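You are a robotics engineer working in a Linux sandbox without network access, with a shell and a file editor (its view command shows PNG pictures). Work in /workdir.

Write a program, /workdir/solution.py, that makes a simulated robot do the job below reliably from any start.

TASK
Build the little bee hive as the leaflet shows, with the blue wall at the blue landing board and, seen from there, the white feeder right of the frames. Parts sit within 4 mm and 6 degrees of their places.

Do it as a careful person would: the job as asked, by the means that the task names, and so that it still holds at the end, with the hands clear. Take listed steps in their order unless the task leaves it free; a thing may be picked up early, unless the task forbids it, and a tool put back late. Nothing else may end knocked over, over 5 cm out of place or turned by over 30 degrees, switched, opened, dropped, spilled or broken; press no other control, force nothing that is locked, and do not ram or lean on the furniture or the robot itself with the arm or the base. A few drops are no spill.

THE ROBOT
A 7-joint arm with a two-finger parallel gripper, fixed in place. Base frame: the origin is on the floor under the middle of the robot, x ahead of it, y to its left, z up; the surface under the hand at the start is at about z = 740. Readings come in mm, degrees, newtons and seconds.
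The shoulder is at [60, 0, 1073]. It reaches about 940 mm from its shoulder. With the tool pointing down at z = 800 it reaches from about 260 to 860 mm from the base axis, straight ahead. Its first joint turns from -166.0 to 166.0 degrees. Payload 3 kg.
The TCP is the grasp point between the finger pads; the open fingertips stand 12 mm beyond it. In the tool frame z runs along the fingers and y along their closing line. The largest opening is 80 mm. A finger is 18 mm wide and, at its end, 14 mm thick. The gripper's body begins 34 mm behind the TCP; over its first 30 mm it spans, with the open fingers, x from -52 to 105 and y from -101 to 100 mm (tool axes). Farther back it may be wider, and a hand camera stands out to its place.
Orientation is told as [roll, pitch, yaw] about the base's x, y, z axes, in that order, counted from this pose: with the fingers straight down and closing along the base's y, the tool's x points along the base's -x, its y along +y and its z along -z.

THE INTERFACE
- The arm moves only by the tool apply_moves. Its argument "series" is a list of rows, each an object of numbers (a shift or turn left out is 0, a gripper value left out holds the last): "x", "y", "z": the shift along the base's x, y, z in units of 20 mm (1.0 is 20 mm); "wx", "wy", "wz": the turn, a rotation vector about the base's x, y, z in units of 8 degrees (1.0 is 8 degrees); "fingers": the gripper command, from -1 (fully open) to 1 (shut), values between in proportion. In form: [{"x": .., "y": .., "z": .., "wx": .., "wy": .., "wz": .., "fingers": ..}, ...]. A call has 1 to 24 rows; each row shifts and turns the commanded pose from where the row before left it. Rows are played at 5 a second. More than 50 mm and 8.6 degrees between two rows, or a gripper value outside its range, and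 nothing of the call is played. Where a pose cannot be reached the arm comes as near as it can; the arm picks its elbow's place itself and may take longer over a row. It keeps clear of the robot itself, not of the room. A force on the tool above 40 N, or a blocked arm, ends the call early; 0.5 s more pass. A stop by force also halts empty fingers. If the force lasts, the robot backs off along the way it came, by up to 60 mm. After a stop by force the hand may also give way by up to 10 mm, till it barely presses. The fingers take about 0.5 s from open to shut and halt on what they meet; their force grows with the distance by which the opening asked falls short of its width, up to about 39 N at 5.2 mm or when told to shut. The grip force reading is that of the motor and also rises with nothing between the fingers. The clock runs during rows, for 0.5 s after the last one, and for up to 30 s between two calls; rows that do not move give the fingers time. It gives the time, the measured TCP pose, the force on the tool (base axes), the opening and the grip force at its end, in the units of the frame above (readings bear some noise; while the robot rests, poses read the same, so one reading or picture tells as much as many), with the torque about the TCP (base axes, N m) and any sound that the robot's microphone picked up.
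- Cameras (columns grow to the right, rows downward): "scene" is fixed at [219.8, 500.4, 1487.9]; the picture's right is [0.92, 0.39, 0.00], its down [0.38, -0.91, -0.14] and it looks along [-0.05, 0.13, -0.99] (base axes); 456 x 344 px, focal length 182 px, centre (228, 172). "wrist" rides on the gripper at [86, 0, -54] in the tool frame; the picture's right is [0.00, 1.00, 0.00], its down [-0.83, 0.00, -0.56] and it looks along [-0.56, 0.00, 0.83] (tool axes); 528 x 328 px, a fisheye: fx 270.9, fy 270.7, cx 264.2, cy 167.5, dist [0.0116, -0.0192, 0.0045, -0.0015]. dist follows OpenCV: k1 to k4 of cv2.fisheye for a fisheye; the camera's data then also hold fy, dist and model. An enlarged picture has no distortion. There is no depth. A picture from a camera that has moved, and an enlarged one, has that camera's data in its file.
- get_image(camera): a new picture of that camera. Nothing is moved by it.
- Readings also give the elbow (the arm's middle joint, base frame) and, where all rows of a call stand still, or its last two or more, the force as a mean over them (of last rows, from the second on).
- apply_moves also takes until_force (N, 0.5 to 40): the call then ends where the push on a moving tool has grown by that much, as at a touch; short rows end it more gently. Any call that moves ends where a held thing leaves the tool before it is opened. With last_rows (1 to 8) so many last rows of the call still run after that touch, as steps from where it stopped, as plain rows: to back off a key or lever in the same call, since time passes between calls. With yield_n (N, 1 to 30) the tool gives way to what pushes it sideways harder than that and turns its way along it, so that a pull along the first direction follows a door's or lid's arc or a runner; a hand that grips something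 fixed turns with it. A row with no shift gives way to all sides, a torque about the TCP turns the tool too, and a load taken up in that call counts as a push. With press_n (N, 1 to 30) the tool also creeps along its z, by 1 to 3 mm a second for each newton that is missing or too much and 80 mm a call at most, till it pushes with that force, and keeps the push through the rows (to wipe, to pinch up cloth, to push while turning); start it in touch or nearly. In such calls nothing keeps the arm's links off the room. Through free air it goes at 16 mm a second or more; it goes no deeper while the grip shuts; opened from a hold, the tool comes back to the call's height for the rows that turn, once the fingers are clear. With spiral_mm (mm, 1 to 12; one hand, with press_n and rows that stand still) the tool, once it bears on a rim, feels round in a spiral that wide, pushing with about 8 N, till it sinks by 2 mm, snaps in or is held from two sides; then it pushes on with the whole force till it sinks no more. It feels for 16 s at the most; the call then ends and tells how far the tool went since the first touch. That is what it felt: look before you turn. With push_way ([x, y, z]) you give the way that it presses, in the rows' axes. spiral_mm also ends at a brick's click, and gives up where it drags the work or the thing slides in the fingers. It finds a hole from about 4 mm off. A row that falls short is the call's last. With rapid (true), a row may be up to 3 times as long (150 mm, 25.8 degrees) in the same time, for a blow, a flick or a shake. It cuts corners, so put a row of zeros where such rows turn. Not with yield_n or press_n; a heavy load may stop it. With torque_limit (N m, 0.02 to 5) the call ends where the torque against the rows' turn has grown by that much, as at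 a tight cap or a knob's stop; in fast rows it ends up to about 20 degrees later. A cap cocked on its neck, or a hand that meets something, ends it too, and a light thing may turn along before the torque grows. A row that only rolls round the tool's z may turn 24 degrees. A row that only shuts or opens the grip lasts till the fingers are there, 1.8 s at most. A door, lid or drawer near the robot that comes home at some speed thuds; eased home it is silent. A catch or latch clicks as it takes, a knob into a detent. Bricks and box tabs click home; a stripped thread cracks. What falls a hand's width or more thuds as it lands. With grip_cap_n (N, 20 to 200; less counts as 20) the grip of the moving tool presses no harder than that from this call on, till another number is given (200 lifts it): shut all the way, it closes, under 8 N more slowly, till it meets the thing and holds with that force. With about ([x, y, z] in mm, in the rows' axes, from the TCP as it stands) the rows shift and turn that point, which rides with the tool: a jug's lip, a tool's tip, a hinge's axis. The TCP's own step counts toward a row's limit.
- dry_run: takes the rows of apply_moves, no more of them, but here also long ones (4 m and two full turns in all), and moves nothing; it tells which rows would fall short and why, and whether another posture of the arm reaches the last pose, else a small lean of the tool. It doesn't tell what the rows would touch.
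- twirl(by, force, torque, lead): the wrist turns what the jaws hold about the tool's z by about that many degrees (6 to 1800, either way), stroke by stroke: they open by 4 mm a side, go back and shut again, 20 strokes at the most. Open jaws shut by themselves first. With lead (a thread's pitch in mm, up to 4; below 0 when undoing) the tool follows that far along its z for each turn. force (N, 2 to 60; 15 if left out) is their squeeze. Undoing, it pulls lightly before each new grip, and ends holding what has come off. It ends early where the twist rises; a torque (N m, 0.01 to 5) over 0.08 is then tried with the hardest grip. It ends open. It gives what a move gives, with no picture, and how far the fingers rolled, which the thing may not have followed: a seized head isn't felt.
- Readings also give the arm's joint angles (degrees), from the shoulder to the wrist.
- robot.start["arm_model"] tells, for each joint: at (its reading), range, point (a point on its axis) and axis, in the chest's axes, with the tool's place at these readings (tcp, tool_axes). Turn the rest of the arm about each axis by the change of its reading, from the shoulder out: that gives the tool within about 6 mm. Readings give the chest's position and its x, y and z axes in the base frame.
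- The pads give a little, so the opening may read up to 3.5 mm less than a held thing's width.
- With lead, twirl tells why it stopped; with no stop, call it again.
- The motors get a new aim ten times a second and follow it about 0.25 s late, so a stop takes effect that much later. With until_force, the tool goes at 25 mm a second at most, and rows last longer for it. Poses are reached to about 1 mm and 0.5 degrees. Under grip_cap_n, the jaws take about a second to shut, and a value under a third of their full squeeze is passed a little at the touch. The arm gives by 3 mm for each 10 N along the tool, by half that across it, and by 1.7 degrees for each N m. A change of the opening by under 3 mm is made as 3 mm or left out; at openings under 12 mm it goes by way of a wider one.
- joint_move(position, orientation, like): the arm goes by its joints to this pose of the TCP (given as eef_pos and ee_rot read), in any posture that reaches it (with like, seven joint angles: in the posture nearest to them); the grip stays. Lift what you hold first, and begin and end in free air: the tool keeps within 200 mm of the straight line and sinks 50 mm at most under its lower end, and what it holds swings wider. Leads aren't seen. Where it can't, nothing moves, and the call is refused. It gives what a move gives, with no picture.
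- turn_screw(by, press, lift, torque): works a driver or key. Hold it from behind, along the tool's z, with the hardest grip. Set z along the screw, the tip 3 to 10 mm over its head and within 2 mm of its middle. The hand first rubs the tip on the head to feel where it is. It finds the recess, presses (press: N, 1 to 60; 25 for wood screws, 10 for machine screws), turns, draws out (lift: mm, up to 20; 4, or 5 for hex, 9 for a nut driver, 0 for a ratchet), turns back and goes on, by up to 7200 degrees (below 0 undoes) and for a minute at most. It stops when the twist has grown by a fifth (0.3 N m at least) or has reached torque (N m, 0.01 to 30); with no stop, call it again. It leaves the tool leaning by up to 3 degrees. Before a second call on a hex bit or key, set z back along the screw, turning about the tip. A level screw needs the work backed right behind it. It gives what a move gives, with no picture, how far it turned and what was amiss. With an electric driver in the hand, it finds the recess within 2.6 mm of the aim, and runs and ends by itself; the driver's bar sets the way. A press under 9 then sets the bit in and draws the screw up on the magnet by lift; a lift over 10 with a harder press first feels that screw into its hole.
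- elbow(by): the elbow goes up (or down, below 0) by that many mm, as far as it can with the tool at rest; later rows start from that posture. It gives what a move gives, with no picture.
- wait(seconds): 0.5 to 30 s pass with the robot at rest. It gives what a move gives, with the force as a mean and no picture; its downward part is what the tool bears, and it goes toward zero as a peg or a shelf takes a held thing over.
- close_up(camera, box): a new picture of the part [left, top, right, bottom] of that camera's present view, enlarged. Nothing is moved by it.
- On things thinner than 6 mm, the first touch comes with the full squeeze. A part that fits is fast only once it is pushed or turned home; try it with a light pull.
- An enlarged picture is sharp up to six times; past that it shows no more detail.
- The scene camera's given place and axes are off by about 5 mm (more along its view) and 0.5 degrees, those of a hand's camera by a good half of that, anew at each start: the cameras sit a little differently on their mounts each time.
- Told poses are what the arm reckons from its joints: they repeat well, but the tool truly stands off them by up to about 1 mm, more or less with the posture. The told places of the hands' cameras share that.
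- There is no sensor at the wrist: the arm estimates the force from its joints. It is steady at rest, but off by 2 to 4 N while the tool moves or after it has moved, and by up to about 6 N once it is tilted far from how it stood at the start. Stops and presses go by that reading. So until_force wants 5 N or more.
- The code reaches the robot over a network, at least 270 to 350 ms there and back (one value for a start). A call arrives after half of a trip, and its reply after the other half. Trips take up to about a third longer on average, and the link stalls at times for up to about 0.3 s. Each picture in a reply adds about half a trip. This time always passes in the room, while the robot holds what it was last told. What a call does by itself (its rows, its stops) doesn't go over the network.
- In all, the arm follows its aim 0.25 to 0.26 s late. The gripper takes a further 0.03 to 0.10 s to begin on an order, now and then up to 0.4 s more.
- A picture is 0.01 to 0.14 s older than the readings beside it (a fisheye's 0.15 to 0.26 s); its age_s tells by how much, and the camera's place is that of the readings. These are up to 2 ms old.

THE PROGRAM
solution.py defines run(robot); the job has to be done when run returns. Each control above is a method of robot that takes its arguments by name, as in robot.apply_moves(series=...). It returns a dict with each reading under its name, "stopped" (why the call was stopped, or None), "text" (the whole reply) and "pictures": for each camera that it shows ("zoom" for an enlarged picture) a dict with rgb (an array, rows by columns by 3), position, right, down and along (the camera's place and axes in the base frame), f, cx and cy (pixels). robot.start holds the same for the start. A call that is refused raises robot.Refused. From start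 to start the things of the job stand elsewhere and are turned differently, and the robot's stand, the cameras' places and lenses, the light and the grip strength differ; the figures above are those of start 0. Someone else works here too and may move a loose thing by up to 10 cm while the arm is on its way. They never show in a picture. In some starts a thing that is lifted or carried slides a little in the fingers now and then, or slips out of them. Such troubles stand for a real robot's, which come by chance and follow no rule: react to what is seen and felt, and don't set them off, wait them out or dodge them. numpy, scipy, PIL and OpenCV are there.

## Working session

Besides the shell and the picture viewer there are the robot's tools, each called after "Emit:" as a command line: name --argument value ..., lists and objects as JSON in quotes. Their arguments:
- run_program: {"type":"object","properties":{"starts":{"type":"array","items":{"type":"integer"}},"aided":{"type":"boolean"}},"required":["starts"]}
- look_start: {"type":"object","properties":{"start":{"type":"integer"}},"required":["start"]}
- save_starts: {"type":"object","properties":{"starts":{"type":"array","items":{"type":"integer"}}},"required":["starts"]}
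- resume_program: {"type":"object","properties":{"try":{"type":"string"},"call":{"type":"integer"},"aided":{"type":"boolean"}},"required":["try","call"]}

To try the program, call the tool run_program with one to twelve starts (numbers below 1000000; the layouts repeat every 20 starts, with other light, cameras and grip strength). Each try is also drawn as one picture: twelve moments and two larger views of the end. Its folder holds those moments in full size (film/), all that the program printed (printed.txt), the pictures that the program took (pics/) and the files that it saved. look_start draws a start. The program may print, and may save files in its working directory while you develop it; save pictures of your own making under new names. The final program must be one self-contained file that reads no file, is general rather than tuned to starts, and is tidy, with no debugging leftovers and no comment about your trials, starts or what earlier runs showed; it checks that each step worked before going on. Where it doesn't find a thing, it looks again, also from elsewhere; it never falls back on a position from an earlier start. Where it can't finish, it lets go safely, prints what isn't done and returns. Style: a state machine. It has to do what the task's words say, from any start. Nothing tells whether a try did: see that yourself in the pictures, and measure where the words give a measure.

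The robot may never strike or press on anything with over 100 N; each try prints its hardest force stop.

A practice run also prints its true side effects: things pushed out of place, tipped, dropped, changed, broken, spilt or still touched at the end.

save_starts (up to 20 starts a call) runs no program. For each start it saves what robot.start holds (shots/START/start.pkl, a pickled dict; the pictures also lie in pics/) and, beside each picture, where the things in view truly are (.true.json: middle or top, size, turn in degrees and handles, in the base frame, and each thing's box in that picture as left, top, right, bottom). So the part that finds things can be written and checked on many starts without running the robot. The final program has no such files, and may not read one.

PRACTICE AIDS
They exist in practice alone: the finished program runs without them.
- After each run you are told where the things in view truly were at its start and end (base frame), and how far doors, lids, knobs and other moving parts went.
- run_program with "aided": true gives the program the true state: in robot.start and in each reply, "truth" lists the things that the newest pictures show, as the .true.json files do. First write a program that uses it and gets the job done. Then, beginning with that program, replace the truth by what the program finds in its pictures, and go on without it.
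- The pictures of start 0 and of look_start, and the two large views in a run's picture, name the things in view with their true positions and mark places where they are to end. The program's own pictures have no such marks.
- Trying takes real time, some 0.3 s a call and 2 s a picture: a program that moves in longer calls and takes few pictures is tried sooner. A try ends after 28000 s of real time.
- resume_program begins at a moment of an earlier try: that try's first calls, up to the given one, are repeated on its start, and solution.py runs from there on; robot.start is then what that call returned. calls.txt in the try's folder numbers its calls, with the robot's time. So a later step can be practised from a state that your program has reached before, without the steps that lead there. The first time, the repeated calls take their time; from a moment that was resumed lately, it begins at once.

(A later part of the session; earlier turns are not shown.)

```bash
cd /workdir && cat src/i_build.py
```

```text
# ---------------------------------------------------------------- the state machine

HIGH = TABLE + 285.0                     # the hand stays above this over parts of the table that it does not know
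HINT, THERE, SURE = 0.25, 0.38, 0.5      # beliefs: worth a closer look, still in its place, settled
STANCES = [(0, 20), (-65, 4), (65, 4), (0, 52), (0, -5), (0, 32), (-50, 20), (50, 20), (0, 8), (0, 44),
           (180, 20), (180, 4), (0, -18), (-50, 44), (50, 44), (180, 44), (0, 60)]     # turn and pitch of a look
HOPS = 1.7 * np.array([(0, 0), (1, 0), (-1, 0), (0, 1), (0, -1), (0, 0), (1, 1), (-1, -1), (-1, 1), (1, -1),
                       (0, 0), (2, 0), (-2, 0), (0, 2), (0, -2)])     # shifts of the aim after misses, five to a grip
WALLS = (END_KIND, BACK_KIND, BLUE_KIND)
PATIENCE = 8                             # troubles in one step before the work is given up


def note(*what):
    pass


class Builder:
    """Each state is a method that returns the next state."""

    def __init__(self, robot):
        self.robot, self.arm, self.bench = robot, Arm(robot), Bench()
        self.kinematics = self.arm.kinematics
        self.todo = leaflet_steps()
        self.lookouts, self.close_ups = [], []
        self.part = self.plan = self.origin = self.aim = None
        self.held = self.looks = None    # the held part's pose in the hand: as it is taken to be, as last seen
        self.aside, self.share = None, 0.0    # the first picture of that look, and how well it fitted
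        self.troubles, self.misses = 0, Counter()

    def run(self):
        state = self.find_floor
        while state:
            note("STATE", state.__name__)
            try:
                state = state()
            except (Trouble, self.robot.Refused) as trouble:
                print(f"{self.step.kind.name if self.todo else 'at the end'}: {trouble}")
                self.troubles += 1
                if state == self.withdraw:
                    state = self.report
                else:
                    state = self.recover if self.troubles < PATIENCE + 3 else self.withdraw

    @property
    def step(self):
        return self.todo[0]

    @property
    def load(self):
        return [] if self.held is None else [(self.part.kind.shape, self.held)]

    @property
    def seats(self):
        return [self.bench.floor @ seat for seat in self.step.seats]

    @property
    def goal(self):
        """Where the held part is to go; a seat moves with the floor board."""
        planned = self.plan.place.goal
        if self.plan.purpose != BUILD:
            return planned
        return min(self.seats, key=lambda seat: np.linalg.norm(turn_between(seat, planned)))

    @property
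    def sideways(self):
        return self.plan.purpose == BUILD and self.step.way[2] == 0

    # ---- getting about

    def lack(self, level):
        return level - heights(outfit(self.arm.hand, self.arm.gap, self.load))[0]

    def rise(self, level):
        """Lifts the hand and its load to the level: straight up, and where the arm cannot do so, by its joints."""
        arm = self.arm
        if self.lack(level) > 6:
            arm.play(arm.rows(arm.hand, shifted(arm.hand, self.lack(level) * UP), 30.0, 7.0))
        for share in (0, 0.2, 0.4):
            if self.lack(level) > 40:
                outward = arm.hand[:3, 3] * [1, 1, 0]
                target = shifted(arm.hand, self.lack(level) * UP + share * (520 * unit(outward) - outward))
                postures = [q for q in self.kinematics.solutions(target) if np.abs(q - arm.joints).max() < 40]
                if postures:
                    note("unbend", share, arm.joints)
                    arm.jump(target, min(postures, key=lambda q: np.abs(q - arm.joints).max() / 10 + self.kinematics.cost(q)))

    def travel(self, target, joints):
        """Goes over the things on the table to a pose that is above them all, and tells whether it got there."""
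        shift, turn = self.arm.off(target)
        skyline = self.bench.skyline(self.part)
        if (self.lack(skyline) < 0 and shift < 150 and turn < 20 and np.abs(joints - self.arm.joints).max() < 40
                and self.arm.can_follow([target])):
            self.arm.follow([target])
            return True
        self.rise(skyline + 55)
        self.check_hold()
        if self.lack(skyline) > 0:
            raise Trouble("the arm does not get clear of the table")
        return self.arm.cross(target, joints, self.load)

    def go_to(self, hand):
        """Travels to a pose if that is easy to reach, and tells whether it did."""
        cost, joints = self.kinematics.follow([hand])
        return cost < 3 and self.travel(hand, joints[0])

    def looks_at(self, point, radius=None):
        """Pictures of a place from high up, each from another side, enlarged to the radius if one is given."""
        azimuth, level = self.kinematics.azimuth(point), max(HIGH, self.bench.skyline() + 60)
        around, stands, taken = point + ring(12, 0, 8), [], []
        for turn, pitch in STANCES:
            hands = (self.arm.viewpoint(point, distance, azimuth + turn, pitch) for distance in range(250, 990, 15))
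            stands.append(next(T for T in hands if heights(outfit(T, 80))[0] > level))
        for hand in sorted(stands, key=lambda T: self.bench.hidden((T @ self.arm.camera)[:3, 3], around) > 0.6):
            along = (hand @ self.arm.camera)[:3, 2]
            if all(along @ other < 0.945 for other in taken) and self.go_to(hand):
                taken.append(along)
                yield self.arm.shoot(radius and point + ring(radius, 0, 8))

    def pictures(self, point, count, radius=None):
        return list(itertools.islice(self.looks_at(point, radius), count))

    def spot(self, azimuth, radius):
        return apply(pose(*self.kinematics.shoulder[:2], TABLE, azimuth), [radius, 0, 0])

    # ---- getting to know the table

    def find_floor(self):
        self.arm.open_to(80)
        scene = [View(self.robot.get_image(camera="scene")["pictures"]["scene"])] * (self.troubles < 2)
        for views in itertools.chain([scene], (self.pictures(self.spot(a, 560), 1) for a in (60, 20, -20, -60, 100, -100))):
            for rating, T in locate(views, FLOOR_KIND, self.kinematics.shoulder, 900):
                note("floor", rating, T[:2, 3])
                if rating > THERE:
                    self.bench.floor = T
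                    return self.calibrate
        raise Trouble("the floor board is not to be seen")

    def calibrate(self):
        """Looks at the floor board from several sides, which tells how the camera sits on the hand."""
        centre = apply(self.bench.floor, BOARD * UP)
        azimuth = self.kinematics.azimuth(centre)
        radius = np.linalg.norm((centre - self.kinematics.shoulder)[:2]) + 75
        self.lookouts = [self.arm.shoot() for turn in (34, -28, 0)
                         if self.go_to(self.arm.viewpoint(self.spot(azimuth + turn, radius), 490, azimuth + turn, 18))]
        found = locate(self.lookouts[-1:], FLOOR_KIND, centre, 250)
        if not found or found[0][0] < HINT:
            raise Trouble("the floor board is not where it seemed to be")
        floor = found[0][1]
        near = [self.arm.shoot(apply(floor, 1.1 * FLOOR.corners))
                for turn, pitch, distance in ((-80, 5, 330), (0, 34, 300), (80, 5, 330), (0, 0, 300))
                if self.go_to(self.arm.viewpoint(apply(floor, BOARD * UP), distance, azimuth + turn, pitch))]
        mount, sag, floor = calibrate(self.lookouts + near, floor)
        beliefs = [belief([view], FLOOR_KIND, floor) for view in near]
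        note("cal", found[0][0], mount[:3, 3], sag, beliefs, floor[:2, 3], yaw_of(floor))
        if len(near) < 2 or min(beliefs) < SURE:
            raise Trouble("the pictures of the floor board do not agree")
        self.arm.mount, self.arm.sag, self.bench.floor = mount, sag, floor
        return self.survey

    def survey(self):
        for kind, count in KIT.items():
            if len(self.bench.of(kind)) < count:
                self.find(kind, count)
        self.bench.take_stock()
        self.lookouts, self.troubles = [], 0
        return self.choose

    def places(self):
        """Places on the table around the floor board."""
        azimuth = self.kinematics.azimuth(self.bench.floor[:3, 3])
        return [self.spot(azimuth + turn, radius) for turn, radius in
                ((25, 360), (-15, 400), (-25, 780), (25, 720), (0, 700), (55, 500), (-50, 560))]

    def sights(self):
        """Sets of pictures to search: those at hand, then new ones from more and more places."""
        yield self.lookouts
        yield from (views for _, views in self.close_ups[::-1])
        yield from (self.pictures(place, 1) for place in self.places())

    def find(self, kind, count):
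        """Searches until count parts of the kind are known that stand as they should, and tells whether they are."""
        bench, doubted = self.bench, []
        for views in self.sights():
            missing = count - len(bench.of(kind))
            for rating, T in locate(views, kind, bench.floor[:3, 3], 680, bench.things(), missing + 1):
                if rating > HINT and not any(alike(kind, T, U, 8) for U in doubted):
                    doubted.append(T)
                    note("hint", kind.name, rating, T[:2, 3])
                    self.examine(kind, T)
                    if len(bench.of(kind)) >= count:
                        return True
        return False

    def examine(self, kind, T):
        """Looks closer, from two sides, at what may be a part, and notes it if it is one."""
        bench, centre = self.bench, apply(T, kind.shape.centre)
        at_hand = [views for point, views in self.close_ups
                   if np.linalg.norm((point - centre)[:2]) + kind.shape.radius < 165]
        for views in at_hand[-1:] + [None]:
            if views is None:
                views = self.pictures(centre, 2, max(kind.shape.radius + 30, 130))
                self.close_ups.append((centre, views))
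            if len(views) < 2:
                continue
            fits = [bench.sight_part(views, kind, T)]
            if fits[0][1] < 0.65:
                fits += [bench.sight_part(views, kind, guess)
                         for _, guess in locate(views, kind, centre, kind.shape.radius + 20, bench.things())]
            U, rating = max(fits, key=lambda fit: fit[1])
            note("examined", kind.name, rating, U[:3, 3], yaw_of(U))
            if rating > SURE and not overlaps(kind.shape, U, bench.things()):
                return bench.loose.append(Part(kind, U))

    # ---- taking a part

    def choose(self):
        """Picks the part for the next step, and plans how to move it."""
        step, bench = self.step, self.bench
        self.part, self.close_ups = None, []
        if self.troubles >= PATIENCE:
            return self.withdraw
        if not bench.of(step.kind) and not self.find(step.kind, 1):
            raise Trouble("it is not to be seen")
        for fallen, method in itertools.product((True, False), (self.direct_plan, self.indirect_plan)):
            plans = [(method(part), part) for part in bench.of(step.kind) if part.fallen == fallen]
            if any(plan for plan, _ in plans):
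                self.plan, self.part = min((p for p in plans if p[0]), key=lambda p: p[0].pick.cost + p[0].place.cost)
                note("plan", step.kind.name, self.plan.purpose, self.plan.pick.cost, self.plan.place.cost, self.plan.pick.grip.hand[:3, 3], tilt_of(self.plan.pick.grip.hand), self.plan.place.drop)
                self.troubles += 0.5 * (self.plan.purpose != BUILD)
                return self.approach
        self.part = max(bench.of(step.kind), key=lambda part: part.fallen)
        self.troubles += 1
        raise Trouble("there is no way to move it")

    def direct_plan(self, part):
        return self.bench.planner(self.kinematics, part).plan(self.step, part.T, self.seats, part.banned)

    def indirect_plan(self, part):
        """A plan that first brings the part to where it can be taken better."""
        step, bench, planner = self.step, self.bench, self.bench.planner(self.kinematics, part)
        flat = on_table(part.kind.shape, part.T) is not None
        return (flat and planner.slide(step, part.T, self.seats, bench.ground, part.banned)
                or planner.set_down(step, part.T, self.seats, bench.berths(part, step.lies), part.banned)
                or planner.drag(step, part.T, bench.ground))

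    def still_there(self):
        """Fits the part to a new picture. Returns how far it is from where it was taken to be, or None."""
        part = self.part
        view = self.arm.shoot(apply(part.T, part.kind.shape.centre) + ring(part.kind.shape.radius + 20, 0, 8))
        if len(view.edges(part.kind.shape, part.T, self.bench.things(part))[0]) < 30:
            return 0.0
        T = self.bench.sight_part([view], part.kind, part.T, part)[0]
        rating = self.bench.confirms([view], part, T)
        note("there", rating, apply(inv(part.T), T[:3, 3]), yaw_of(inv(part.T) @ T))
        if rating < THERE:
            return None
        way, part.T = separation(part.kind.shape, T, part.T), T
        return way

    def approach(self):
        """Goes above the part and then near it, checking each time that it is still where it was."""
        arm, part, pick = self.arm, self.part, self.plan.pick
        hand, clear, top = pick.route.path
        if arm.gap < 70:
            arm.open_to(80)
        onward = self.plan.place.route.path[1:] if self.plan.purpose in (SLIDE, DRAG) else []
        if not (self.travel(top, pick.route.joints) and arm.can_follow([clear, hand, *onward])):
            part.banned.append(pick.grip)
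            self.troubles += 0.5
            note("banned")
            return self.choose
        for near in (False, True):
            between_pads = unit(UP - hand[2, 1] * hand[:3, 1])
            arm.follow([shifted(part.T @ pick.grip.hand, 45 * between_pads) if near else clear])
            way = self.still_there()
            if way is None or way > 5:
                print(f"{part.kind.name}: it has moved")
                self.troubles += 0.5
                arm.follow([clear, top])
                return self.search if way is None else self.choose
        return self.drag if self.plan.purpose == DRAG else self.grasp

    def grasp(self):
        arm, part, pick = self.arm, self.part, self.plan.pick
        hand = part.T @ pick.grip.hand
        arm.open_to(pick.opening)
        met = arm.glide(hand, 5.0, until_force=10)
        if not met:
            arm.settle(hand)
            arm.open_to(0)
        note("gap", met, arm.gap, arm.off(hand), arm.reading["ft_force"])
        if met or abs(arm.gap - pick.grip.width) > 4:
            print(f"{part.kind.name}: the fingers did not get hold of it")
            self.troubles += 1
            arm.open_to(pick.opening)
            arm.follow(pick.route.path[1:], 15.0)
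            return self.search
        self.held = self.looks = inv(pick.grip.hand)
        self.origin = part.T
        return self.slide if self.plan.purpose == SLIDE else self.lift

    def slide(self):
        path = self.plan.place.route.path
        self.arm.follow(path[1:-2], 12.0)
        T = self.arm.hand @ self.held
        self.part.T = slid(self.origin, [*(T - self.origin)[:2, 3], yaw_of(T @ inv(self.origin))])
        self.arm.open_to(self.plan.pick.opening)
        self.held = None
        self.arm.follow(path[-2:])
        self.part.banned = []
        return self.choose

    def drag(self):
        """Presses the shut fingers on the part and draws it along."""
        arm, path = self.arm, self.plan.place.route.path
        shift = path[-3][:3, 3] - path[0][:3, 3]
        arm.open_to(0)
        arm.glide(shifted(self.part.T @ self.plan.pick.grip.hand, -8 * UP), 2.5, until_force=6)
        arm.glide(shifted(arm.hand, -2.5 * UP), 2.0)
        arm.glide(shifted(arm.hand, shift), 4.0)
        note("dragged", shift, arm.reading["ft_force"])
        arm.follow([shifted(arm.hand, 20 * UP), *path[-2:]], 20.0)
        self.part.T = shifted(self.part.T, shift)
        return self.search

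    # ---- bringing it to its place

    def holding(self):
        return abs(self.arm.gap - self.plan.pick.grip.width) < 5

    def check_hold(self):
        if self.held is not None and not self.holding():
            raise Trouble("it slipped out of the fingers")

    def lift(self):
        """Lifts the part. One that sticks in a sideways seat is drawn out first."""
        arm, step, seat = self.arm, self.step, self.seats[0]
        if step.way[2] == 0 and np.linalg.norm((self.part.T - seat)[:3, 3]) < step.depth + 8:
            arm.follow([shifted(arm.hand, -(step.depth + 4) * seat[:3, :3] @ step.way + 0.5 * UP)], 4.0)
        arm.follow([shifted(arm.hand, 20 * UP)], 7.0)
        arm.follow(self.plan.pick.route.path[1:], 25.0)
        self.check_hold()
        return self.carry

    def carry(self):
        arm, route = self.arm, self.plan.place.route
        self.part.T = arm.hand @ self.held
        if not (self.travel(route.path[-1], route.joints) and arm.can_follow(route.path[-2::-1])):
            self.part.banned.append(self.plan.pick.grip)
            raise Trouble("the arm cannot reach its place")
        return self.align

    def sight_held(self, view):
        """Fits the held part to a picture, and tells whether it has moved in the fingers since the last look.

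        A slide is made up for if it is more than the camera's error. An end wall shows too little to tell its slide.
        """
        shape, plain = self.part.kind.shape, self.part.kind is not END_KIND
        self.check_hold()
        looks, share = fit_in_hand(view.in_hand(self.aside), shape, self.looks, -view.hand[2, :3], search=plain)
        moved = share < self.share - 0.18 or (plain and separation(shape, self.looks, looks) > 5)
        foot = shape.corners[:, 2].min() * UP
        shift = apply(inv(self.held) @ looks, foot) - foot
        turn = np.linalg.norm(turn_between(self.held, looks))
        beside = [0, looks[1, 3] - self.held[1, 3], 0]
        note("held", share, shift, turn, moved)
        self.share = share
        if share > 0.5:
            self.looks = looks if plain else shifted(self.held, beside)
        if share > 0.5 and plain:
            if np.linalg.norm(shift[:2]) > 3.5 or turn * shape.radius > 210:
                self.held = shifted(looks, np.negative(beside))
            elif abs(shift[2]) > 3.5:
                self.held = self.held @ pose(z=shift[2])
        self.part.T = view.hand @ self.held
        return moved

    def sight_hive(self, views):
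        """Fits the hive to the pictures, as far as they show it, and tells how far it has moved."""
        bench, before = self.bench, self.bench.floor
        if not bench.shows_hive(views):
            return 0.0
        for span in (0, 125):
            floor, rating = bench.sight_hive(views, span)
            note("hive", span, rating, (inv(before) @ floor)[:2, 3], yaw_of(inv(before) @ floor))
            way = separation(FLOOR, before, floor)
            if rating > (THERE if way < 4 else SURE):
                bench.floor = floor
                return way
        raise Trouble("the hive is not where it was")

    def align(self):
        """Brings the part to just before its goal, by what two pictures show of both."""
        arm, building, path = self.arm, self.plan.purpose == BUILD, self.plan.place.route.path
        arm.follow([path[-2], shifted(path[-2], path[-2][:3, :2] @ [8, 6] * [1, 1, 0])])
        self.aside, self.part.T = arm.shoot(), arm.hand @ self.held
        if building and self.sight_hive([self.aside]) > 10:
            return self.reroute
        near = shifted(self.goal @ inv(self.held),
                       path[1][:3, 3] - path[0][:3, 3] if self.sideways else (self.step.depth + 25) * UP)
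        arm.follow([shifted(near, max(path[-2][2, 3] - near[2, 3] - 20, 0) * UP), near], 20.0)
        view = arm.shoot()
        self.sight_held(view)
        if building and self.sight_hive([view]) > 10:
            return self.reroute
        return self.set_before if self.sideways else self.enter

    def reroute(self):
        """Plans the way anew, as the hive has been moved."""
        print("The hive has moved.")
        planner = self.bench.planner(self.kinematics, self.part)
        place = planner.place(self.step, self.plan.pick.grip.width, self.held, self.seats)
        if not place:
            raise Trouble("its place is out of reach with this grip")
        self.plan = self.plan._replace(place=place)
        self.rise(planner.skyline + 55)
        return self.carry

    def stray(self):
        """How far the aim is put off because the held part's foot is seen beside the place it is taken to have.

        A post's peg is in plain view, so its line of sight counts in full.
        """
        hand, shape = self.arm.hand, self.part.kind.shape
        eye = (hand @ self.arm.camera @ self.arm.mount)[:3, 3]
        taken, seen = (apply(hand @ T, shape.corners[:, 2].min() * UP) - eye for T in (self.held, self.looks))
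        plain = shape is POST and tilt_of(hand) < 30
        stray = seen * taken[2] / seen[2] - taken if plain else 0.6 * (seen - taken) * [1, 1, 0]
        note("stray", stray)
        return np.clip(stray, -3, 3)

    def set_before(self):
        """Sets the block down on the floor board, before the entrance."""
        arm, step, seat = self.arm, self.step, self.goal
        T = shifted(seat, seat[:3, :2] @ (HOPS[self.misses[BUILD] % 3] - (step.depth + 2) * step.way[:2]))
        hand = shifted(T @ inv(self.held), -self.stray())
        arm.settle(shifted(hand, 9 * UP))
        arm.glide(shifted(hand, -4 * UP), 1.0, until_force=5)
        note("set", arm.hand[2, 3] - hand[2, 3])
        self.check_hold()
        arm.open_to(self.plan.pick.grip.width + 10)
        self.part.T, self.held = T, None
        self.misses[BUILD] += 1
        return self.push_in

    def push_in(self):
        """Pushes the block home with the fingertips."""
        arm, step, seat = self.arm, self.step, self.goal
        hand, way = seat @ self.plan.pick.grip.hand, seat[:3, :3] @ step.way
        tips = np.vstack([apply(T, shape.solids[0]) for shape, T in fingers(hand, 0)])
        tips = tips[tips[:, 2] < heights([(step.kind.shape, seat)])[1]]
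        home = shifted(hand, ((apply(seat, step.kind.shape.corners) @ way).min() - (tips @ way).max()) * way)
        start = shifted(home, -(step.depth + 5) * way)
        arm.follow([start], 10.0)
        arm.open_to(24)
        arm.settle(start)
        arm.glide(shifted(home, 2.5 * way), 2.0, until_force=8)
        note("pushed", (home[:3, 3] - arm.hand[:3, 3]) @ way, bool(arm.reading["stopped"]), arm.reading["ft_force"])
        arm.follow([shifted(home, -8 * way), shifted(start, 50 * UP)], 15.0)
        arm.open_to(80)
        return self.verify

    def enter(self):
        """Feels the part into the mouth of its seat, after each miss a little to another side."""
        arm, step, goal, drop = self.arm, self.step, self.goal, self.plan.place.drop
        hop = HOPS[self.misses[self.plan.purpose] % len(HOPS)]
        self.aim = shifted(goal @ inv(self.held), goal[:3, :2] @ hop * [1, 1, 0] + drop * UP - self.stray())
        depth = step.depth - drop
        arm.settle(shifted(self.aim, (depth + 24) * UP))
        stopped = depth > 12 and arm.glide(shifted(self.aim, (depth - 9) * UP), 2.5, until_force=7)
        note("entry", hop, stopped, arm.hand[2, 3] - self.aim[2, 3], arm.reading["ft_force"], arm.reading["torque"])
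        stopped = stopped and arm.hand[2, 3] - self.aim[2, 3] > depth - 2
        self.check_hold()
        swung = step.kind in WALLS and self.sight_held(arm.shoot())
        return self.miss if stopped or swung else self.lower

    def lower(self):
        """Lowers the part till it bears on its seat."""
        arm, aim = self.arm, self.aim
        arm.glide(shifted(aim, 4 * UP), 4.0, until_force=12)
        note("slide", bool(arm.reading["stopped"]), arm.hand[2, 3] - aim[2, 3], arm.reading["ft_force"], arm.reading["torque"])
        stopped = arm.glide(shifted(aim, -(0 if self.plan.place.drop else 12) * UP), 1.0, until_force=7)
        note("seat", stopped, arm.hand[2, 3] - aim[2, 3], arm.reading["ft_force"], arm.reading["torque"])
        self.check_hold()
        return self.miss if arm.hand[2, 3] - aim[2, 3] > max(self.step.depth / 3, 10) else self.release

    def miss(self):
        """Lifts a part that did not go in. After five misses it is put back, or let go if that was being done."""
        purpose = self.plan.purpose
        self.misses[purpose] += 1
        last = self.misses[purpose] % 5 == 0
        if last and purpose != BUILD:
            return self.release
        self.arm.follow([shifted(self.aim, (self.step.depth + 25) * UP)], 10.0)
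        if last:
            raise Trouble("it does not go in")
        return self.align

    def release(self):
        arm, part, width, path = self.arm, self.part, self.plan.pick.grip.width, self.plan.place.route.path
        planner = self.bench.planner(self.kinematics, part)
        arm.open_to(planner.opening(arm.hand, width, (20, 14, 9, 6), 0.7) or width + 3.5)
        part.T, self.held = self.goal, None
        arm.follow([shifted(arm.hand, 20 * UP)], 10.0)
        arm.follow([shifted(arm.hand, (path[-2][2, 3] - arm.hand[2, 3]) * UP)], 25.0)
        arm.open_to(80)
        return self.verify if self.plan.purpose == BUILD else self.search

    # ---- checking it

    def seated(self, T):
        """The seat in which a part at pose T sits, or None."""
        kind = self.step.kind
        for seat in self.seats:
            D = inv(seat) @ T
            turn = np.linalg.norm(turn_between(seat, T)) if kind.period else tilt_of(D)
            if np.linalg.norm(apply(D, kind.shape.centre) - kind.shape.centre) < 3.2 and turn < 4.5:
                return seat
        return None

    def verify(self):
        """Checks in a picture that the part sits in its seat."""
        bench, part = self.bench, self.part
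        views = [self.arm.shoot()]
        self.sight_hive(views)
        part.T = self.goal
        fits = [refine(views, part.kind, part.T @ pose(yaw=turn), bench.things(part), lift=1.5)
                for turn in part.kind.twists]
        rating, T = max(((bench.confirms(views, part, T), T) for T in fits), key=lambda fit: fit[0])
        note("verify", bench.shows_hive(views), rating, (inv(part.T) @ T)[:3, 3], yaw_of(inv(part.T) @ T))
        if bench.shows_hive(views) and rating > SURE and self.seated(T) is not None:
            return self.advance
        return self.search

    def advance(self):
        bench, part = self.bench, self.part
        bench.loose.remove(part)
        bench.add(part.kind.shape, inv(bench.floor) @ part.T)
        self.part, self.troubles, self.misses = None, 0, Counter()
        self.todo.pop(0)
        return self.choose if self.todo else self.withdraw

    # ---- when things go wrong

    def recover(self):
        bench = self.bench
        if bench.ground is None:
            return self.find_floor if self.troubles < PATIENCE else self.withdraw
        if self.held is not None and self.holding():
            if self.plan.purpose != SLIDE:
                return self.put_back
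            self.arm.open_to(self.plan.pick.opening)
        if self.held is not None:
            self.part.T, self.held = self.arm.hand @ self.held, None
            note("dropped from", self.part.T[:3, 3], "rest", self.origin[:3, 3])
        self.rise(bench.skyline(self.part) + 55)
        return self.search if self.part else self.choose

    def put_back(self):
        """Takes the held part back to where it came from, to be taken anew."""
        self.plan = Plan(SET_DOWN, self.plan.pick, Place(0, self.origin, 0, self.plan.pick.route))
        self.rise(self.bench.skyline(self.part) + 55)
        return self.carry

    def search(self):
        """Looks from several sides for the part, which may lie anyhow, and at what stands around it."""
        bench, part = self.bench, self.part
        last = np.r_[apply(part.T, part.kind.shape.centre)[:2], TABLE + 50]
        self.arm.open_to(80)
        for place, radius in [(last, 170), (last, 300), *((place + 40 * UP, 220) for place in self.places())]:
            views = self.pictures(place, 4, radius)
            rating, T = bench.seek(views, part, place, radius + 40)
            note("seek", rating, *([] if T is None else [T[:3, 3], yaw_of(T), tilt_of(T)]))
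            if rating > SURE:
                break
        else:
            bench.loose.remove(part)
            self.part = None
            raise Trouble("it is not to be seen")
        part.T = T
        self.sight_hive(views)
        seat = self.seated(T)
        if seat is not None:
            part.T = seat
            return self.advance
        part.fallen = True
        bench.review(views, part)
        self.troubles += 0.5
        return self.choose

    # ---- ends

    def withdraw(self):
        """Sets down what may still be held, and takes the hand clear."""
        if self.held is not None:
            self.arm.glide(shifted(self.arm.hand, -300 * UP), 5.0, until_force=8)
            self.arm.open_to(self.arm.gap + 12)
            self.held = None
        self.rise(self.bench.skyline() + 80)
        return self.report

    def report(self):
        print("Not done: " + ", ".join(step.kind.name for step in self.todo) if self.todo else "The hive is built.")


def run(robot):
    Builder(robot).run()
```

```bash
cd /workdir && cat src/a_geo.py src/b_kit.py src/c_vis.py
```

```text
"""Builds the little bee hive: posts, walls, entrance block, frames, feeder, crown board, plug, roof.

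Lengths are in mm, angles in degrees, poses are 4 x 4 matrices in the robot's base frame.
"""
import copy
import itertools
from collections import Counter, namedtuple

import cv2
import numpy as np
from scipy.spatial import ConvexHull
from scipy.spatial.transform import Rotation

UP = np.array([0.0, 0.0, 1.0])


# ---------------------------------------------------------------- poses and solids

def pose(x=0.0, y=0.0, z=0.0, yaw=0.0, pitch=0.0, roll=0.0):
    (cz, cy, cx), (sz, sy, sx) = np.cos(np.radians([yaw, pitch, roll])), np.sin(np.radians([yaw, pitch, roll]))
    return np.array([[cz * cy, cz * sy * sx - sz * cx, cz * sy * cx + sz * sx, x],
                     [sz * cy, sz * sy * sx + cz * cx, sz * sy * cx - cz * sx, y],
                     [-sy, cy * sx, cy * cx, z],
                     [0.0, 0.0, 0.0, 1.0]])


def inv(T):
    out = np.eye(4)
    out[:3, :3] = T[:3, :3].T
    out[:3, 3] = -T[:3, :3].T @ T[:3, 3]
    return out


def apply(T, points):
    return np.asarray(points, float) @ T[:3, :3].T + T[:3, 3]


def shifted(T, by):
    out = T.copy()
    out[:3, 3] += by
    return out


def unit(v):
    return v / np.maximum(np.linalg.norm(v, axis=-1, keepdims=True), 1e-9)


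def wrap(angle, period=360.0):
    return (angle + period / 2) % period - period / 2


def yaw_of(T):
    return np.degrees(np.arctan2(T[1, 0], T[0, 0]))


def tilt_of(T):
    return np.degrees(np.arccos(np.clip(T[2, 2], -1, 1)))


def turn_between(A, B):
    """The rotation vector, in base axes, that turns pose A into pose B."""
    return Rotation.from_matrix(B[:3, :3] @ A[:3, :3].T).as_rotvec(degrees=True)


def box(x0, x1, y0, y1, z0, z1):
    return lattice((x0, x1), (y0, y1), (z0, z1))


def slab(half_x, half_y, z0, z1):
    return box(-half_x, half_x, -half_y, half_y, z0, z1)


def ring(radius, z, sides=32):
    a = np.arange(sides) * 2 * np.pi / sides
    return np.c_[radius * np.cos(a), radius * np.sin(a), np.full(sides, float(z))]


def lattice(xs, ys, zs):
    return np.array(list(itertools.product(xs, ys, zs)), float)


def rectangle(x0, x1, y0, y1, z):
    return np.array([[x0, y0, z], [x1, y0, z], [x1, y1, z], [x0, y1, z]], float)


class Shape:
    """A union of convex solids, with points along its edges and along outlines marked on its top."""

    def __init__(self, solids, marks=(), step=2.5):
        self.solids, self.marks = solids, marks
        self.corners = np.vstack(solids)
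        self.centre = (self.corners.min(0) + self.corners.max(0)) / 2
        self.radius = np.linalg.norm(self.corners - self.centre, axis=1).max()
        hulls = [ConvexHull(s) for s in solids]
        self.planes = [np.unique(h.equations.round(5), axis=0) for h in hulls]
        rows = []
        for hull in hulls:
            for i, j in np.ndindex(*hull.neighbors.shape):
                k = hull.neighbors[i, j]
                n1, n2 = hull.equations[i, :3], hull.equations[k, :3]
                if k > i and n1 @ n2 < 0.9999:
                    rows.append(self.sample(*hull.points[np.delete(hull.simplices[i], j)], n1, n2, step))
        rows = np.vstack(rows)
        p, n1, n2 = rows[:, :3], rows[:, 6:9], rows[:, 9:]
        cos = np.sum(n1 * n2, axis=1, keepdims=True)
        over_faces = p + 0.1 * n1 - 0.1 * unit(n2 - cos * n1), p + 0.1 * n2 - 0.1 * unit(n1 - cos * n2)
        rows = rows[(self.distance(over_faces[0]) > 0) & (self.distance(over_faces[1]) > 0)]
        drawn = [self.sample(a, b, UP, UP, step) for m in marks for a, b in zip(m, np.roll(m, -1, axis=0))]
        rows = np.vstack([rows] + drawn)
        self.points, self.tangents, self.n1, self.n2 = np.split(rows, 4, axis=1)
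        cos = np.sum(self.n1 * self.n2, axis=1)
        self.sharp = (cos < 0.9) | (cos > 0.9999)

    @staticmethod
    def sample(a, b, n1, n2, step):
        n = max(1, int(round(np.linalg.norm(b - a) / step)))
        along = a + np.outer((np.arange(n) + 0.5) / n, b - a)
        return np.hstack([along, np.tile(np.r_[unit(b - a), n1, n2], (n, 1))])

    def distance(self, points):
        """A lower bound of the distance from the shape, below 0 inside it."""
        return np.min([(points @ p[:, :3].T + p[:, 3]).max(1) for p in self.planes], axis=0)

    def outermost(self, points):
        """Which of the points lie on the shape's convex hull, or nearly."""
        planes = ConvexHull(self.corners).equations
        return (points @ planes[:, :3].T + planes[:, 3]).max(1) > -3.5

    def gap_to(self, points, enough):
        near = np.all((points > self.corners.min(0) - enough) & (points < self.corners.max(0) + enough), axis=1)
        return self.distance(points[near]).min() if near.any() else enough

    def hides(self, eye, points):
        """Which points cannot be seen from the eye, all in the shape's own frame."""
        rays = points - eye
        limit = 1 - 0.3 / np.linalg.norm(rays, axis=1)
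        hidden = np.zeros(len(points), bool)
        for p in self.planes:
            slope = rays @ p[:, :3].T
            slope[np.abs(slope) < 1e-9] = 1e-9
            at = -(p[:, :3] @ eye + p[:, 3] + 0.03) / slope
            enter = np.where(slope < 0, at, 0).max(1)
            leave = np.where(slope > 0, at, np.inf).min(1)
            hidden |= (enter < leave) & (enter < limit)
        return hidden


def merged(things):
    """One shape out of a list of (shape, pose)."""
    return Shape([apply(T, s) for shape, T in things for s in shape.solids],
                 [apply(T, m) for shape, T in things for m in shape.marks])


def heights(things):
    """The lowest and the highest z of a list of (shape, pose)."""
    z = np.concatenate([apply(T, shape.corners)[:, 2] for shape, T in things])
    return z.min(), z.max()


def between(A, B, share):
    T = shifted(A, share * (B[:3, 3] - A[:3, 3]))
    T[:3, :3] = Rotation.from_rotvec(share * turn_between(A, B), degrees=True).as_matrix() @ A[:3, :3]
    return T


# ---------------------------------------------------------------- the kit and the hand

TABLE = 740.0
PIXEL_CENTRE = 0.5
BOARD = 24.0                          # thickness of the floor board and of the low racks
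WALL_HEIGHT = 105.0
FRONT, BACK, SIDE = -51.0, 81.0, 100.0   # lines of the posts on the floor board; the landing board is at -y
MIDDLE = (FRONT + BACK) / 2
NOTCHES = (-72.0, -36.0, 0.0, 36.0, 72.0)
RIM = BOARD + WALL_HEIGHT
LUG = 11.4                            # thickness of the lugs of frames and feeder
CROWN_TOP = 22.0
PLUG_STEM, PLUG_TOP = 16.0, 30.0
RIDGE = 89.0
ROOF_SEAT = RIM - 10


def prism(outline, half, axis):
    """A convex outline, drawn out by half to both sides along x (axis 0) or y (axis 1)."""
    return np.array([np.insert(np.array(p, float), axis, side) for p in outline for side in (-half, half)])


def notched_wall(entrance):
    def tooth(a, b):
        top = a + 2.4 * (a > -93), b - 2.4 * (b < 93)
        return prism([(a, 93), (b, 93), (a, 100), (b, 100), (top[0], WALL_HEIGHT), (top[1], WALL_HEIGHT)], 4.5, 1)

    ends = [-93.4] + [x + side for x in NOTCHES for side in (-10.3, 10.3)] + [93.4]
    feet = [box(-93.4, -23.5, -4.5, 4.5, 0, 13), box(23.5, 93.4, -4.5, 4.5, 0, 13)] if entrance else []
    return Shape([slab(93.4, 4.5, 13 * entrance, 93), *feet, *(tooth(a, b) for a, b in zip(ends[::2], ends[1::2]))])


def tongue(side):
    return np.vstack([box(7 * side, 23 * side, 0, 8, 0, 12), box(7 * side, 20.8 * side, 8, 11, 0, 9.8)])


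FLOOR = Shape([slab(118, 99, 0, BOARD)],
              [rectangle(x - 7, x + 7, y - 7, y + 7, BOARD) for x in (-SIDE, SIDE) for y in (FRONT, BACK)]
              + [rectangle(-75, 75, -99, -73, BOARD)])
POST = Shape([box(-6, 13, -6, 13, 0, 105), box(-13, -5, -13, -5, 0, 105), box(-13, -6, 5, 13, 0, 105),
              box(5, 13, -13, -6, 0, 105), np.vstack([slab(6.6, 6.6, -15, 0), slab(4, 4, -18, -15)])], step=1.5)
END_WALL = Shape([np.vstack([slab(59.5, 4.5, 2.4, WALL_HEIGHT - 2.4), slab(57.4, 2.3, 0, WALL_HEIGHT)])], step=1.5)
BACK_WALL = notched_wall(False)
BLUE_WALL = notched_wall(True)
BLOCK = Shape([box(-28, 28, -12, 0, 7, 24), box(-28, -7, -12, 0, 0, 7), box(7, 28, -12, 0, 0, 7),
               tongue(-1), tongue(1)], step=1.0)
FRAME = Shape([slab(76, 10, -LUG, 0), slab(55, 7, -92, -LUG)], step=1.5)
FEEDER = Shape([slab(55, 13, -87.5, 0), slab(76, 10, -LUG, 0)], [rectangle(-52.5, 52.5, -10, 10, 0)], step=1.5)
CROWN = Shape([slab(113, 79, 0, 6.7), np.vstack([ring(21, 6.7), ring(21, CROWN_TOP)])], [ring(14, CROWN_TOP)])
PLUG = Shape([np.vstack([ring(16, PLUG_STEM), ring(16, PLUG_TOP - 1), ring(15, PLUG_TOP)]),
              np.vstack([ring(11.5, 0), ring(11.5, PLUG_STEM)])], step=1.0)
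ROOF = Shape([prism([(0, 68), (0, 75), (side * 98, 29), (side * 98, 35.5)], 130, 0) for side in (-1, 1)]
             + [slab(130, 11, 68, RIDGE), prism([(-88, 0), (88, 0), (-88, 33), (88, 33), (0, 68)], 122.5, 0)])
TABLE_TOP = Shape([slab(2000, 2000, -50, 0)], step=2000), pose(z=TABLE)

# The hand's frame has its origin at the TCP, z back along the fingers, y along their closing line
# and x away from the camera, so that its roll, pitch and yaw are those of the readings.
HAND = Shape([np.vstack([slab(17, 100, 36, 36), slab(22, 104, 48, 48), slab(32, 104, 112, 112)]),
              box(28, 52, -18, 18, 52, 92),
              prism([(-98, 50), (-112, 69), (-92, 86), (-77, 66)], 14, 1),
              prism([(-82, 70), (-90, 82), (-28, 112), (-28, 98)], 7, 1),
              np.vstack([ring(46, 105, 8), ring(85, 125, 8), ring(85, 165, 8)])], step=8.0)
FINGER = Shape([box(-9, 9, 0, 14, -12, 11),
                np.vstack([box(-9, 9, 5, 14, 9, 9), box(-10.5, 10.5, 14, 27, 30, 40)])], step=3.0)


def fingers(hand, gap):
    return [(FINGER, hand @ pose(yaw=side) @ pose(y=gap / 2)) for side in (0, 180)]


def outfit(hand, gap, load=()):
    """The hand, its fingers and its load, which is a list of (shape, pose in the hand)."""
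    return [(HAND, hand), *fingers(hand, gap), *((shape, hand @ T) for shape, T in load)]


def clearance(group, others, enough=40.0):
    """The least distance between two lists of (shape, pose), or enough if it is more."""
    least = enough
    for a, A in group:
        for b, B in others:
            T = inv(B) @ A
            if np.linalg.norm(apply(T, a.centre) - b.centre) - a.radius - b.radius < least:
                least = min(least, b.gap_to(apply(T, a.points), least), a.gap_to(apply(inv(T), b.points), least))
    return least


# ---------------------------------------------------------------- pictures and edge fitting

SHADE_AND_HUE = np.array([[1 / 3, 1 / 3, 1 / 3], [1.2, -1.2, 0.0], [0.4, 0.4, -0.8]])


class View:
    """One enlarged picture with its camera, whose told place is corrected by its mount and by the arm's sag."""

    def __init__(self, picture, mount=np.eye(4), sag=0.0):
        self.rgb = picture["rgb"]
        self.height, self.width = self.rgb.shape[:2]
        self.told = np.eye(4)
        axes = np.array([picture["right"], picture["down"], picture["along"]], float).T
        self.told[:3, :3] = Rotation.from_matrix(axes).as_matrix()
        self.told[:3, 3] = picture["position"]
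        self.f = float(picture["f"])
        self.c = np.array([picture["cx"], picture["cy"]], float) - PIXEL_CENTRE
        self.remount(mount, sag)
        self.hand = self.twin = None
        self.clear = np.ones((self.height, self.width), np.uint8)
        self.slopes, self.masks = {}, {}

    def remount(self, mount, sag):
        self.T = shifted(self.told @ mount, -sag * UP)
        self.eye = self.T[:3, 3]

    def ride(self, hand, gap):
        """Notes the hand that carried the camera, and what it covers of the picture."""
        self.hand = hand
        self.clear[max(0, int(self.c[1] + 0.78 * self.f)):] = 0
        for shape, T in fingers(hand, gap):
            for solid in shape.solids:
                cv2.fillConvexPoly(self.clear, cv2.convexHull(self.project(apply(T, solid)).astype(np.int32)), 0)
        self.clear = cv2.erode(self.clear, None, iterations=int(self.f / 40))

    def in_hand(self, twin):
        """The picture with its camera placed in the hand's frame, and with only the edges that its twin shows too."""
        view = copy.copy(self)
        view.T = inv(self.hand) @ self.T
        view.eye, view.twin = view.T[:3, 3], twin
        return view

    def project(self, points):
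        p = (points - self.eye) @ self.T[:3, :3]
        return p[..., :2] / np.maximum(p[..., 2:], 1.0) * self.f + self.c

    def pick(self, layer, uv):
        """The layer's values at these pixels, 0 at the picture's border and beyond it."""
        inside = ((uv >= 3) & (uv <= np.array([self.width, self.height]) - 4)).all(-1)
        at = (uv * inside[..., None] + 0.5).astype(int)
        return (layer[at[..., 1], at[..., 0]] > 0) & inside

    def inside(self, uv):
        return self.pick(self.clear, uv)

    def coloured(self, colour, uv):
        if colour not in self.masks:
            hsv = cv2.cvtColor(cv2.GaussianBlur(self.rgb.astype(np.float32) / 255, (0, 0), 0.8), cv2.COLOR_RGB2HSV)
            hsv[..., 0] = (hsv[..., 0] + 30) % 360 - 30
            self.masks[colour] = cv2.inRange(hsv, colour[::2], colour[1::2]) & (self.clear * 255)
        return self.pick(self.masks[colour], uv)

    def scale(self, points):
        """Pixels per mm at these points."""
        return self.f / np.maximum((points - self.eye) @ self.T[:3, 2], 1.0)

    def unhidden(self, points, things=()):
        free = np.ones(len(points), bool)
        for shape, T in things:
            back = inv(T)
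            eye, local = apply(back, self.eye), apply(back, points)
            rays = unit(local - eye)
            near = free & (np.linalg.norm(np.cross(rays, shape.centre - eye), axis=1) < shape.radius)
            if near.any():
                free[near] = ~shape.hides(eye, local[near])
        return free

    def slope(self, blur):
        """The picture's structure tensor (xx, xy, yy), in which hue counts for more than shade."""
        if blur not in self.slopes:
            picture = self.rgb.astype(np.float32) + 25
            sharp, level = (cv2.GaussianBlur(picture, (0, 0), sigma) for sigma in (blur, 2 * blur + 2))
            gx, gy = (cv2.transform(cv2.Scharr(sharp, -1, dx, 1 - dx, scale=1 / 32) / level, SHADE_AND_HUE)
                      for dx in (1, 0))
            tensor = np.dstack([(gx * gx).sum(2), (gx * gy).sum(2), (gy * gy).sum(2)])
            self.slopes[blur] = tensor * (2 * np.pi * (blur ** 2 + 0.8))
        return self.slopes[blur]

    def contrast(self, uv, normals, blur):
        """The height of the step across edges with these normals, at pixels uv (edges x tries x 2)."""
        t = cv2.remap(self.slope(blur), uv.astype(np.float32), None, cv2.INTER_LINEAR)
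        nx, ny = normals[..., 0], normals[..., 1]
        across = t[..., 0] * nx * nx + 2 * t[..., 1] * nx * ny + t[..., 2] * ny * ny
        height = np.sqrt(np.maximum(across - 1.5 * (t[..., 0] + t[..., 2] - across), 0))
        return height if self.twin is None else np.minimum(height, self.twin.contrast(uv, normals, blur))

    def edges(self, shape, T, things=(), most=500):
        """The shape's edge points that show clearly at pose T: indices, pixels and normals."""
        points = apply(T, shape.points)
        to_eye = unit(apply(inv(T), self.eye) - shape.points)
        f1, f2 = np.sum(shape.n1 * to_eye, axis=1), np.sum(shape.n2 * to_eye, axis=1)
        uv = self.project(points)
        side_on = np.abs(np.sum(shape.tangents * to_eye, axis=1)) < 0.97
        i = np.flatnonzero((np.maximum(f1, f2) > 0.02) & (shape.sharp | (f1 * f2 < 0)) & side_on & self.inside(uv))
        i = i[::len(i) // (2 * most) + 1]
        i = i[self.unhidden(points[i], [(shape, T), *things])]
        i = i[::len(i) // most + 1]
        along = unit(self.project(points[i] + 0.1 * shape.tangents[i] @ T[:3, :3].T) - uv[i])
        return i, uv[i], along[:, ::-1] * [1, -1]

    def profile(self, uv, normals, steps):
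        """The contrast across edges, at so many pixels along their normals."""
        along = normals[:, None, ::-1] * [1, -1]
        tries = uv[:, None] + steps[..., None] * normals[:, None]
        return np.mean([self.contrast(tries + k * along, normals[:, None], 0.8) for k in (-1.5, 0, 1.5)], axis=0)

    def confirm(self, shape, T, things=()):
        """The number of the shape's edge points in view, and how many of them show, in all directions, 0 to 1."""
        i, uv, normals = self.edges(shape, T, things, most=300)
        if len(i) < 8:
            return 0, 1.0
        slack = np.clip(0.7 * self.scale(apply(T, shape.points[i])), 1.2, 5)
        profile = self.profile(uv, normals, np.outer(slack, np.arange(-7, 8) / 3))
        left, mid, right = profile[:, 3:10], profile[:, 4:11], profile[:, 5:12]
        found = np.max(mid * ((mid > left) & (mid >= right)), axis=1) > np.maximum(0.07, profile.max(1) / 4)
        shares = np.linalg.solve(normals.T @ normals + 2 * np.eye(2), normals[found].T @ normals[found])
        return len(i), found.mean() ** 0.85 * max(np.linalg.eigvals(shares).real.min(), 0) ** 0.15

    def snap(self, uv, normals, reach):
        """For each edge point, the way along its normal to the likeliest edge, and that edge's contrast."""
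        steps = np.arange(-reach - 1, reach + 1.01, 0.5)
        profile = self.profile(uv, normals, steps)
        left, mid, right = profile[:, :-2], profile[:, 1:-1], profile[:, 2:]
        worth = np.where((mid > left) & (mid >= right), np.sqrt(mid), 0) * np.exp(-1.5 * (steps[1:-1] / reach) ** 2)
        best = np.arange(len(uv)), worth.argmax(1)
        around = np.clip(best[1][:, None] + np.arange(-1, 4), 0, len(steps) - 1)
        height = np.take_along_axis(profile, around, 1)
        height = np.maximum(height - height[:, [0, -1]].max(1, keepdims=True), 0) + 1e-9
        way = np.sum(height * steps[around], axis=1) / height.sum(1)
        return way, np.where(worth[best] > 0, mid[best], 0)


def leverage(normals):
    """Weights of edge points, 1 in all, by which edges of a rare direction count as much as the others."""
    weights = np.sum(normals @ np.linalg.inv(normals.T @ normals + 2 * np.eye(2)) * normals, axis=1)
    return weights / weights.sum()


def adjust(layout, spread, reaches=(6, 4, 3, 2, 2), things=(), start=None):
    """Fits unknowns to picture edges. layout(x) lists (view, shape, pose); spread is each unknown's prior.

    Returns the unknowns, the share of the edge points that were found, and the unknowns' standard errors.
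    """
    spread = np.asarray(spread, float)
    x = np.zeros(len(spread)) if start is None else np.array(start, float)
    share, errors = 0.0, spread
    for reach in reaches:
        seen, ways, contrasts = [], [], []
        for view, shape, T in layout(x):
            i, uv, normals = view.edges(shape, T, things)
            seen.append((i, uv, normals))
            if len(i):
                way, contrast = view.snap(uv, normals, reach)
                ways.append(way)
                contrasts.append(contrast)
        if sum(map(len, ways)) < 8:
            return x, 0.0, spread
        way, contrast = np.concatenate(ways), np.concatenate(contrasts)

        def moved(y):
            return np.concatenate([np.sum((view.project(apply(T, shape.points[i])) - uv) * normals, axis=1)
                                   for (view, shape, T), (i, uv, normals) in zip(layout(y), seen)])

        J = np.stack([moved(x + 0.01 * e) / 0.01 for e in np.eye(len(x))], axis=1)
        trust = np.clip((contrast - 0.04) / 0.2, 0, 1)
        step = np.zeros(len(x))
        for tolerance in (reach / 2, reach / 3, reach / 4, reach / 4):
            weight = trust / (1 + ((way - J @ step) / tolerance) ** 2) ** 2
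            normal = J.T @ (J * weight[:, None]) + np.diag(spread ** -2.0)
            step = np.linalg.solve(normal, J.T @ (weight * way) - x / spread ** 2)
        x = x + step
        share = leverage(np.vstack([normals for _, _, normals in seen])) @ (
            (np.abs(way - J @ step) < 1.5) & (contrast > 0.07))
        errors = np.sqrt(np.diag(np.linalg.inv(normal)))
    layout(x)
    return x, share, errors


def sweep(views, shape, poses, shifts, step, things=(), keep=1):
    """Tries the shape at each of the poses under each of the shifts, which lie step apart. Returns the best."""
    found = []
    for T in poses:
        score = np.zeros(len(shifts))
        for view in views:
            i, _, normals = view.edges(shape, T, things, most=160)
            if len(i) >= 8:
                points = apply(T, shape.points[i])
                blur = float(np.clip(round(0.5 * step * np.median(view.scale(points))), 1, 6))
                uv = view.project(points[:, None] + shifts)
                score += leverage(normals) @ np.sqrt(np.minimum(view.contrast(uv, normals[:, None], blur), 0.4))
        found += [(score[k], shifted(T, shifts[k])) for k in np.argsort(-score)[:30]]
    best = []
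    for _, T in sorted(found, key=lambda f: -f[0]):
        if len(best) < keep and all(separation(shape, T, U) > 3 * step for U in best):
            best.append(T)
    return best


def support(views, shape, T, things=()):
    """How well the pictures together show the shape's edges at pose T, 0 to 1."""
    counts, shares = np.array([view.confirm(shape, T, things) for view in views]).T
    weights = np.minimum(counts, 100)
    return np.prod((shares + 0.01) ** (weights / max(weights.sum(), 1))) * weights.sum() / (weights.sum() + 5)


def separation(shape, A, B):
    """How far the shape's corners move from pose A to pose B, at the most."""
    return np.linalg.norm(apply(A, shape.corners) - apply(B, shape.corners), axis=1).max()
```

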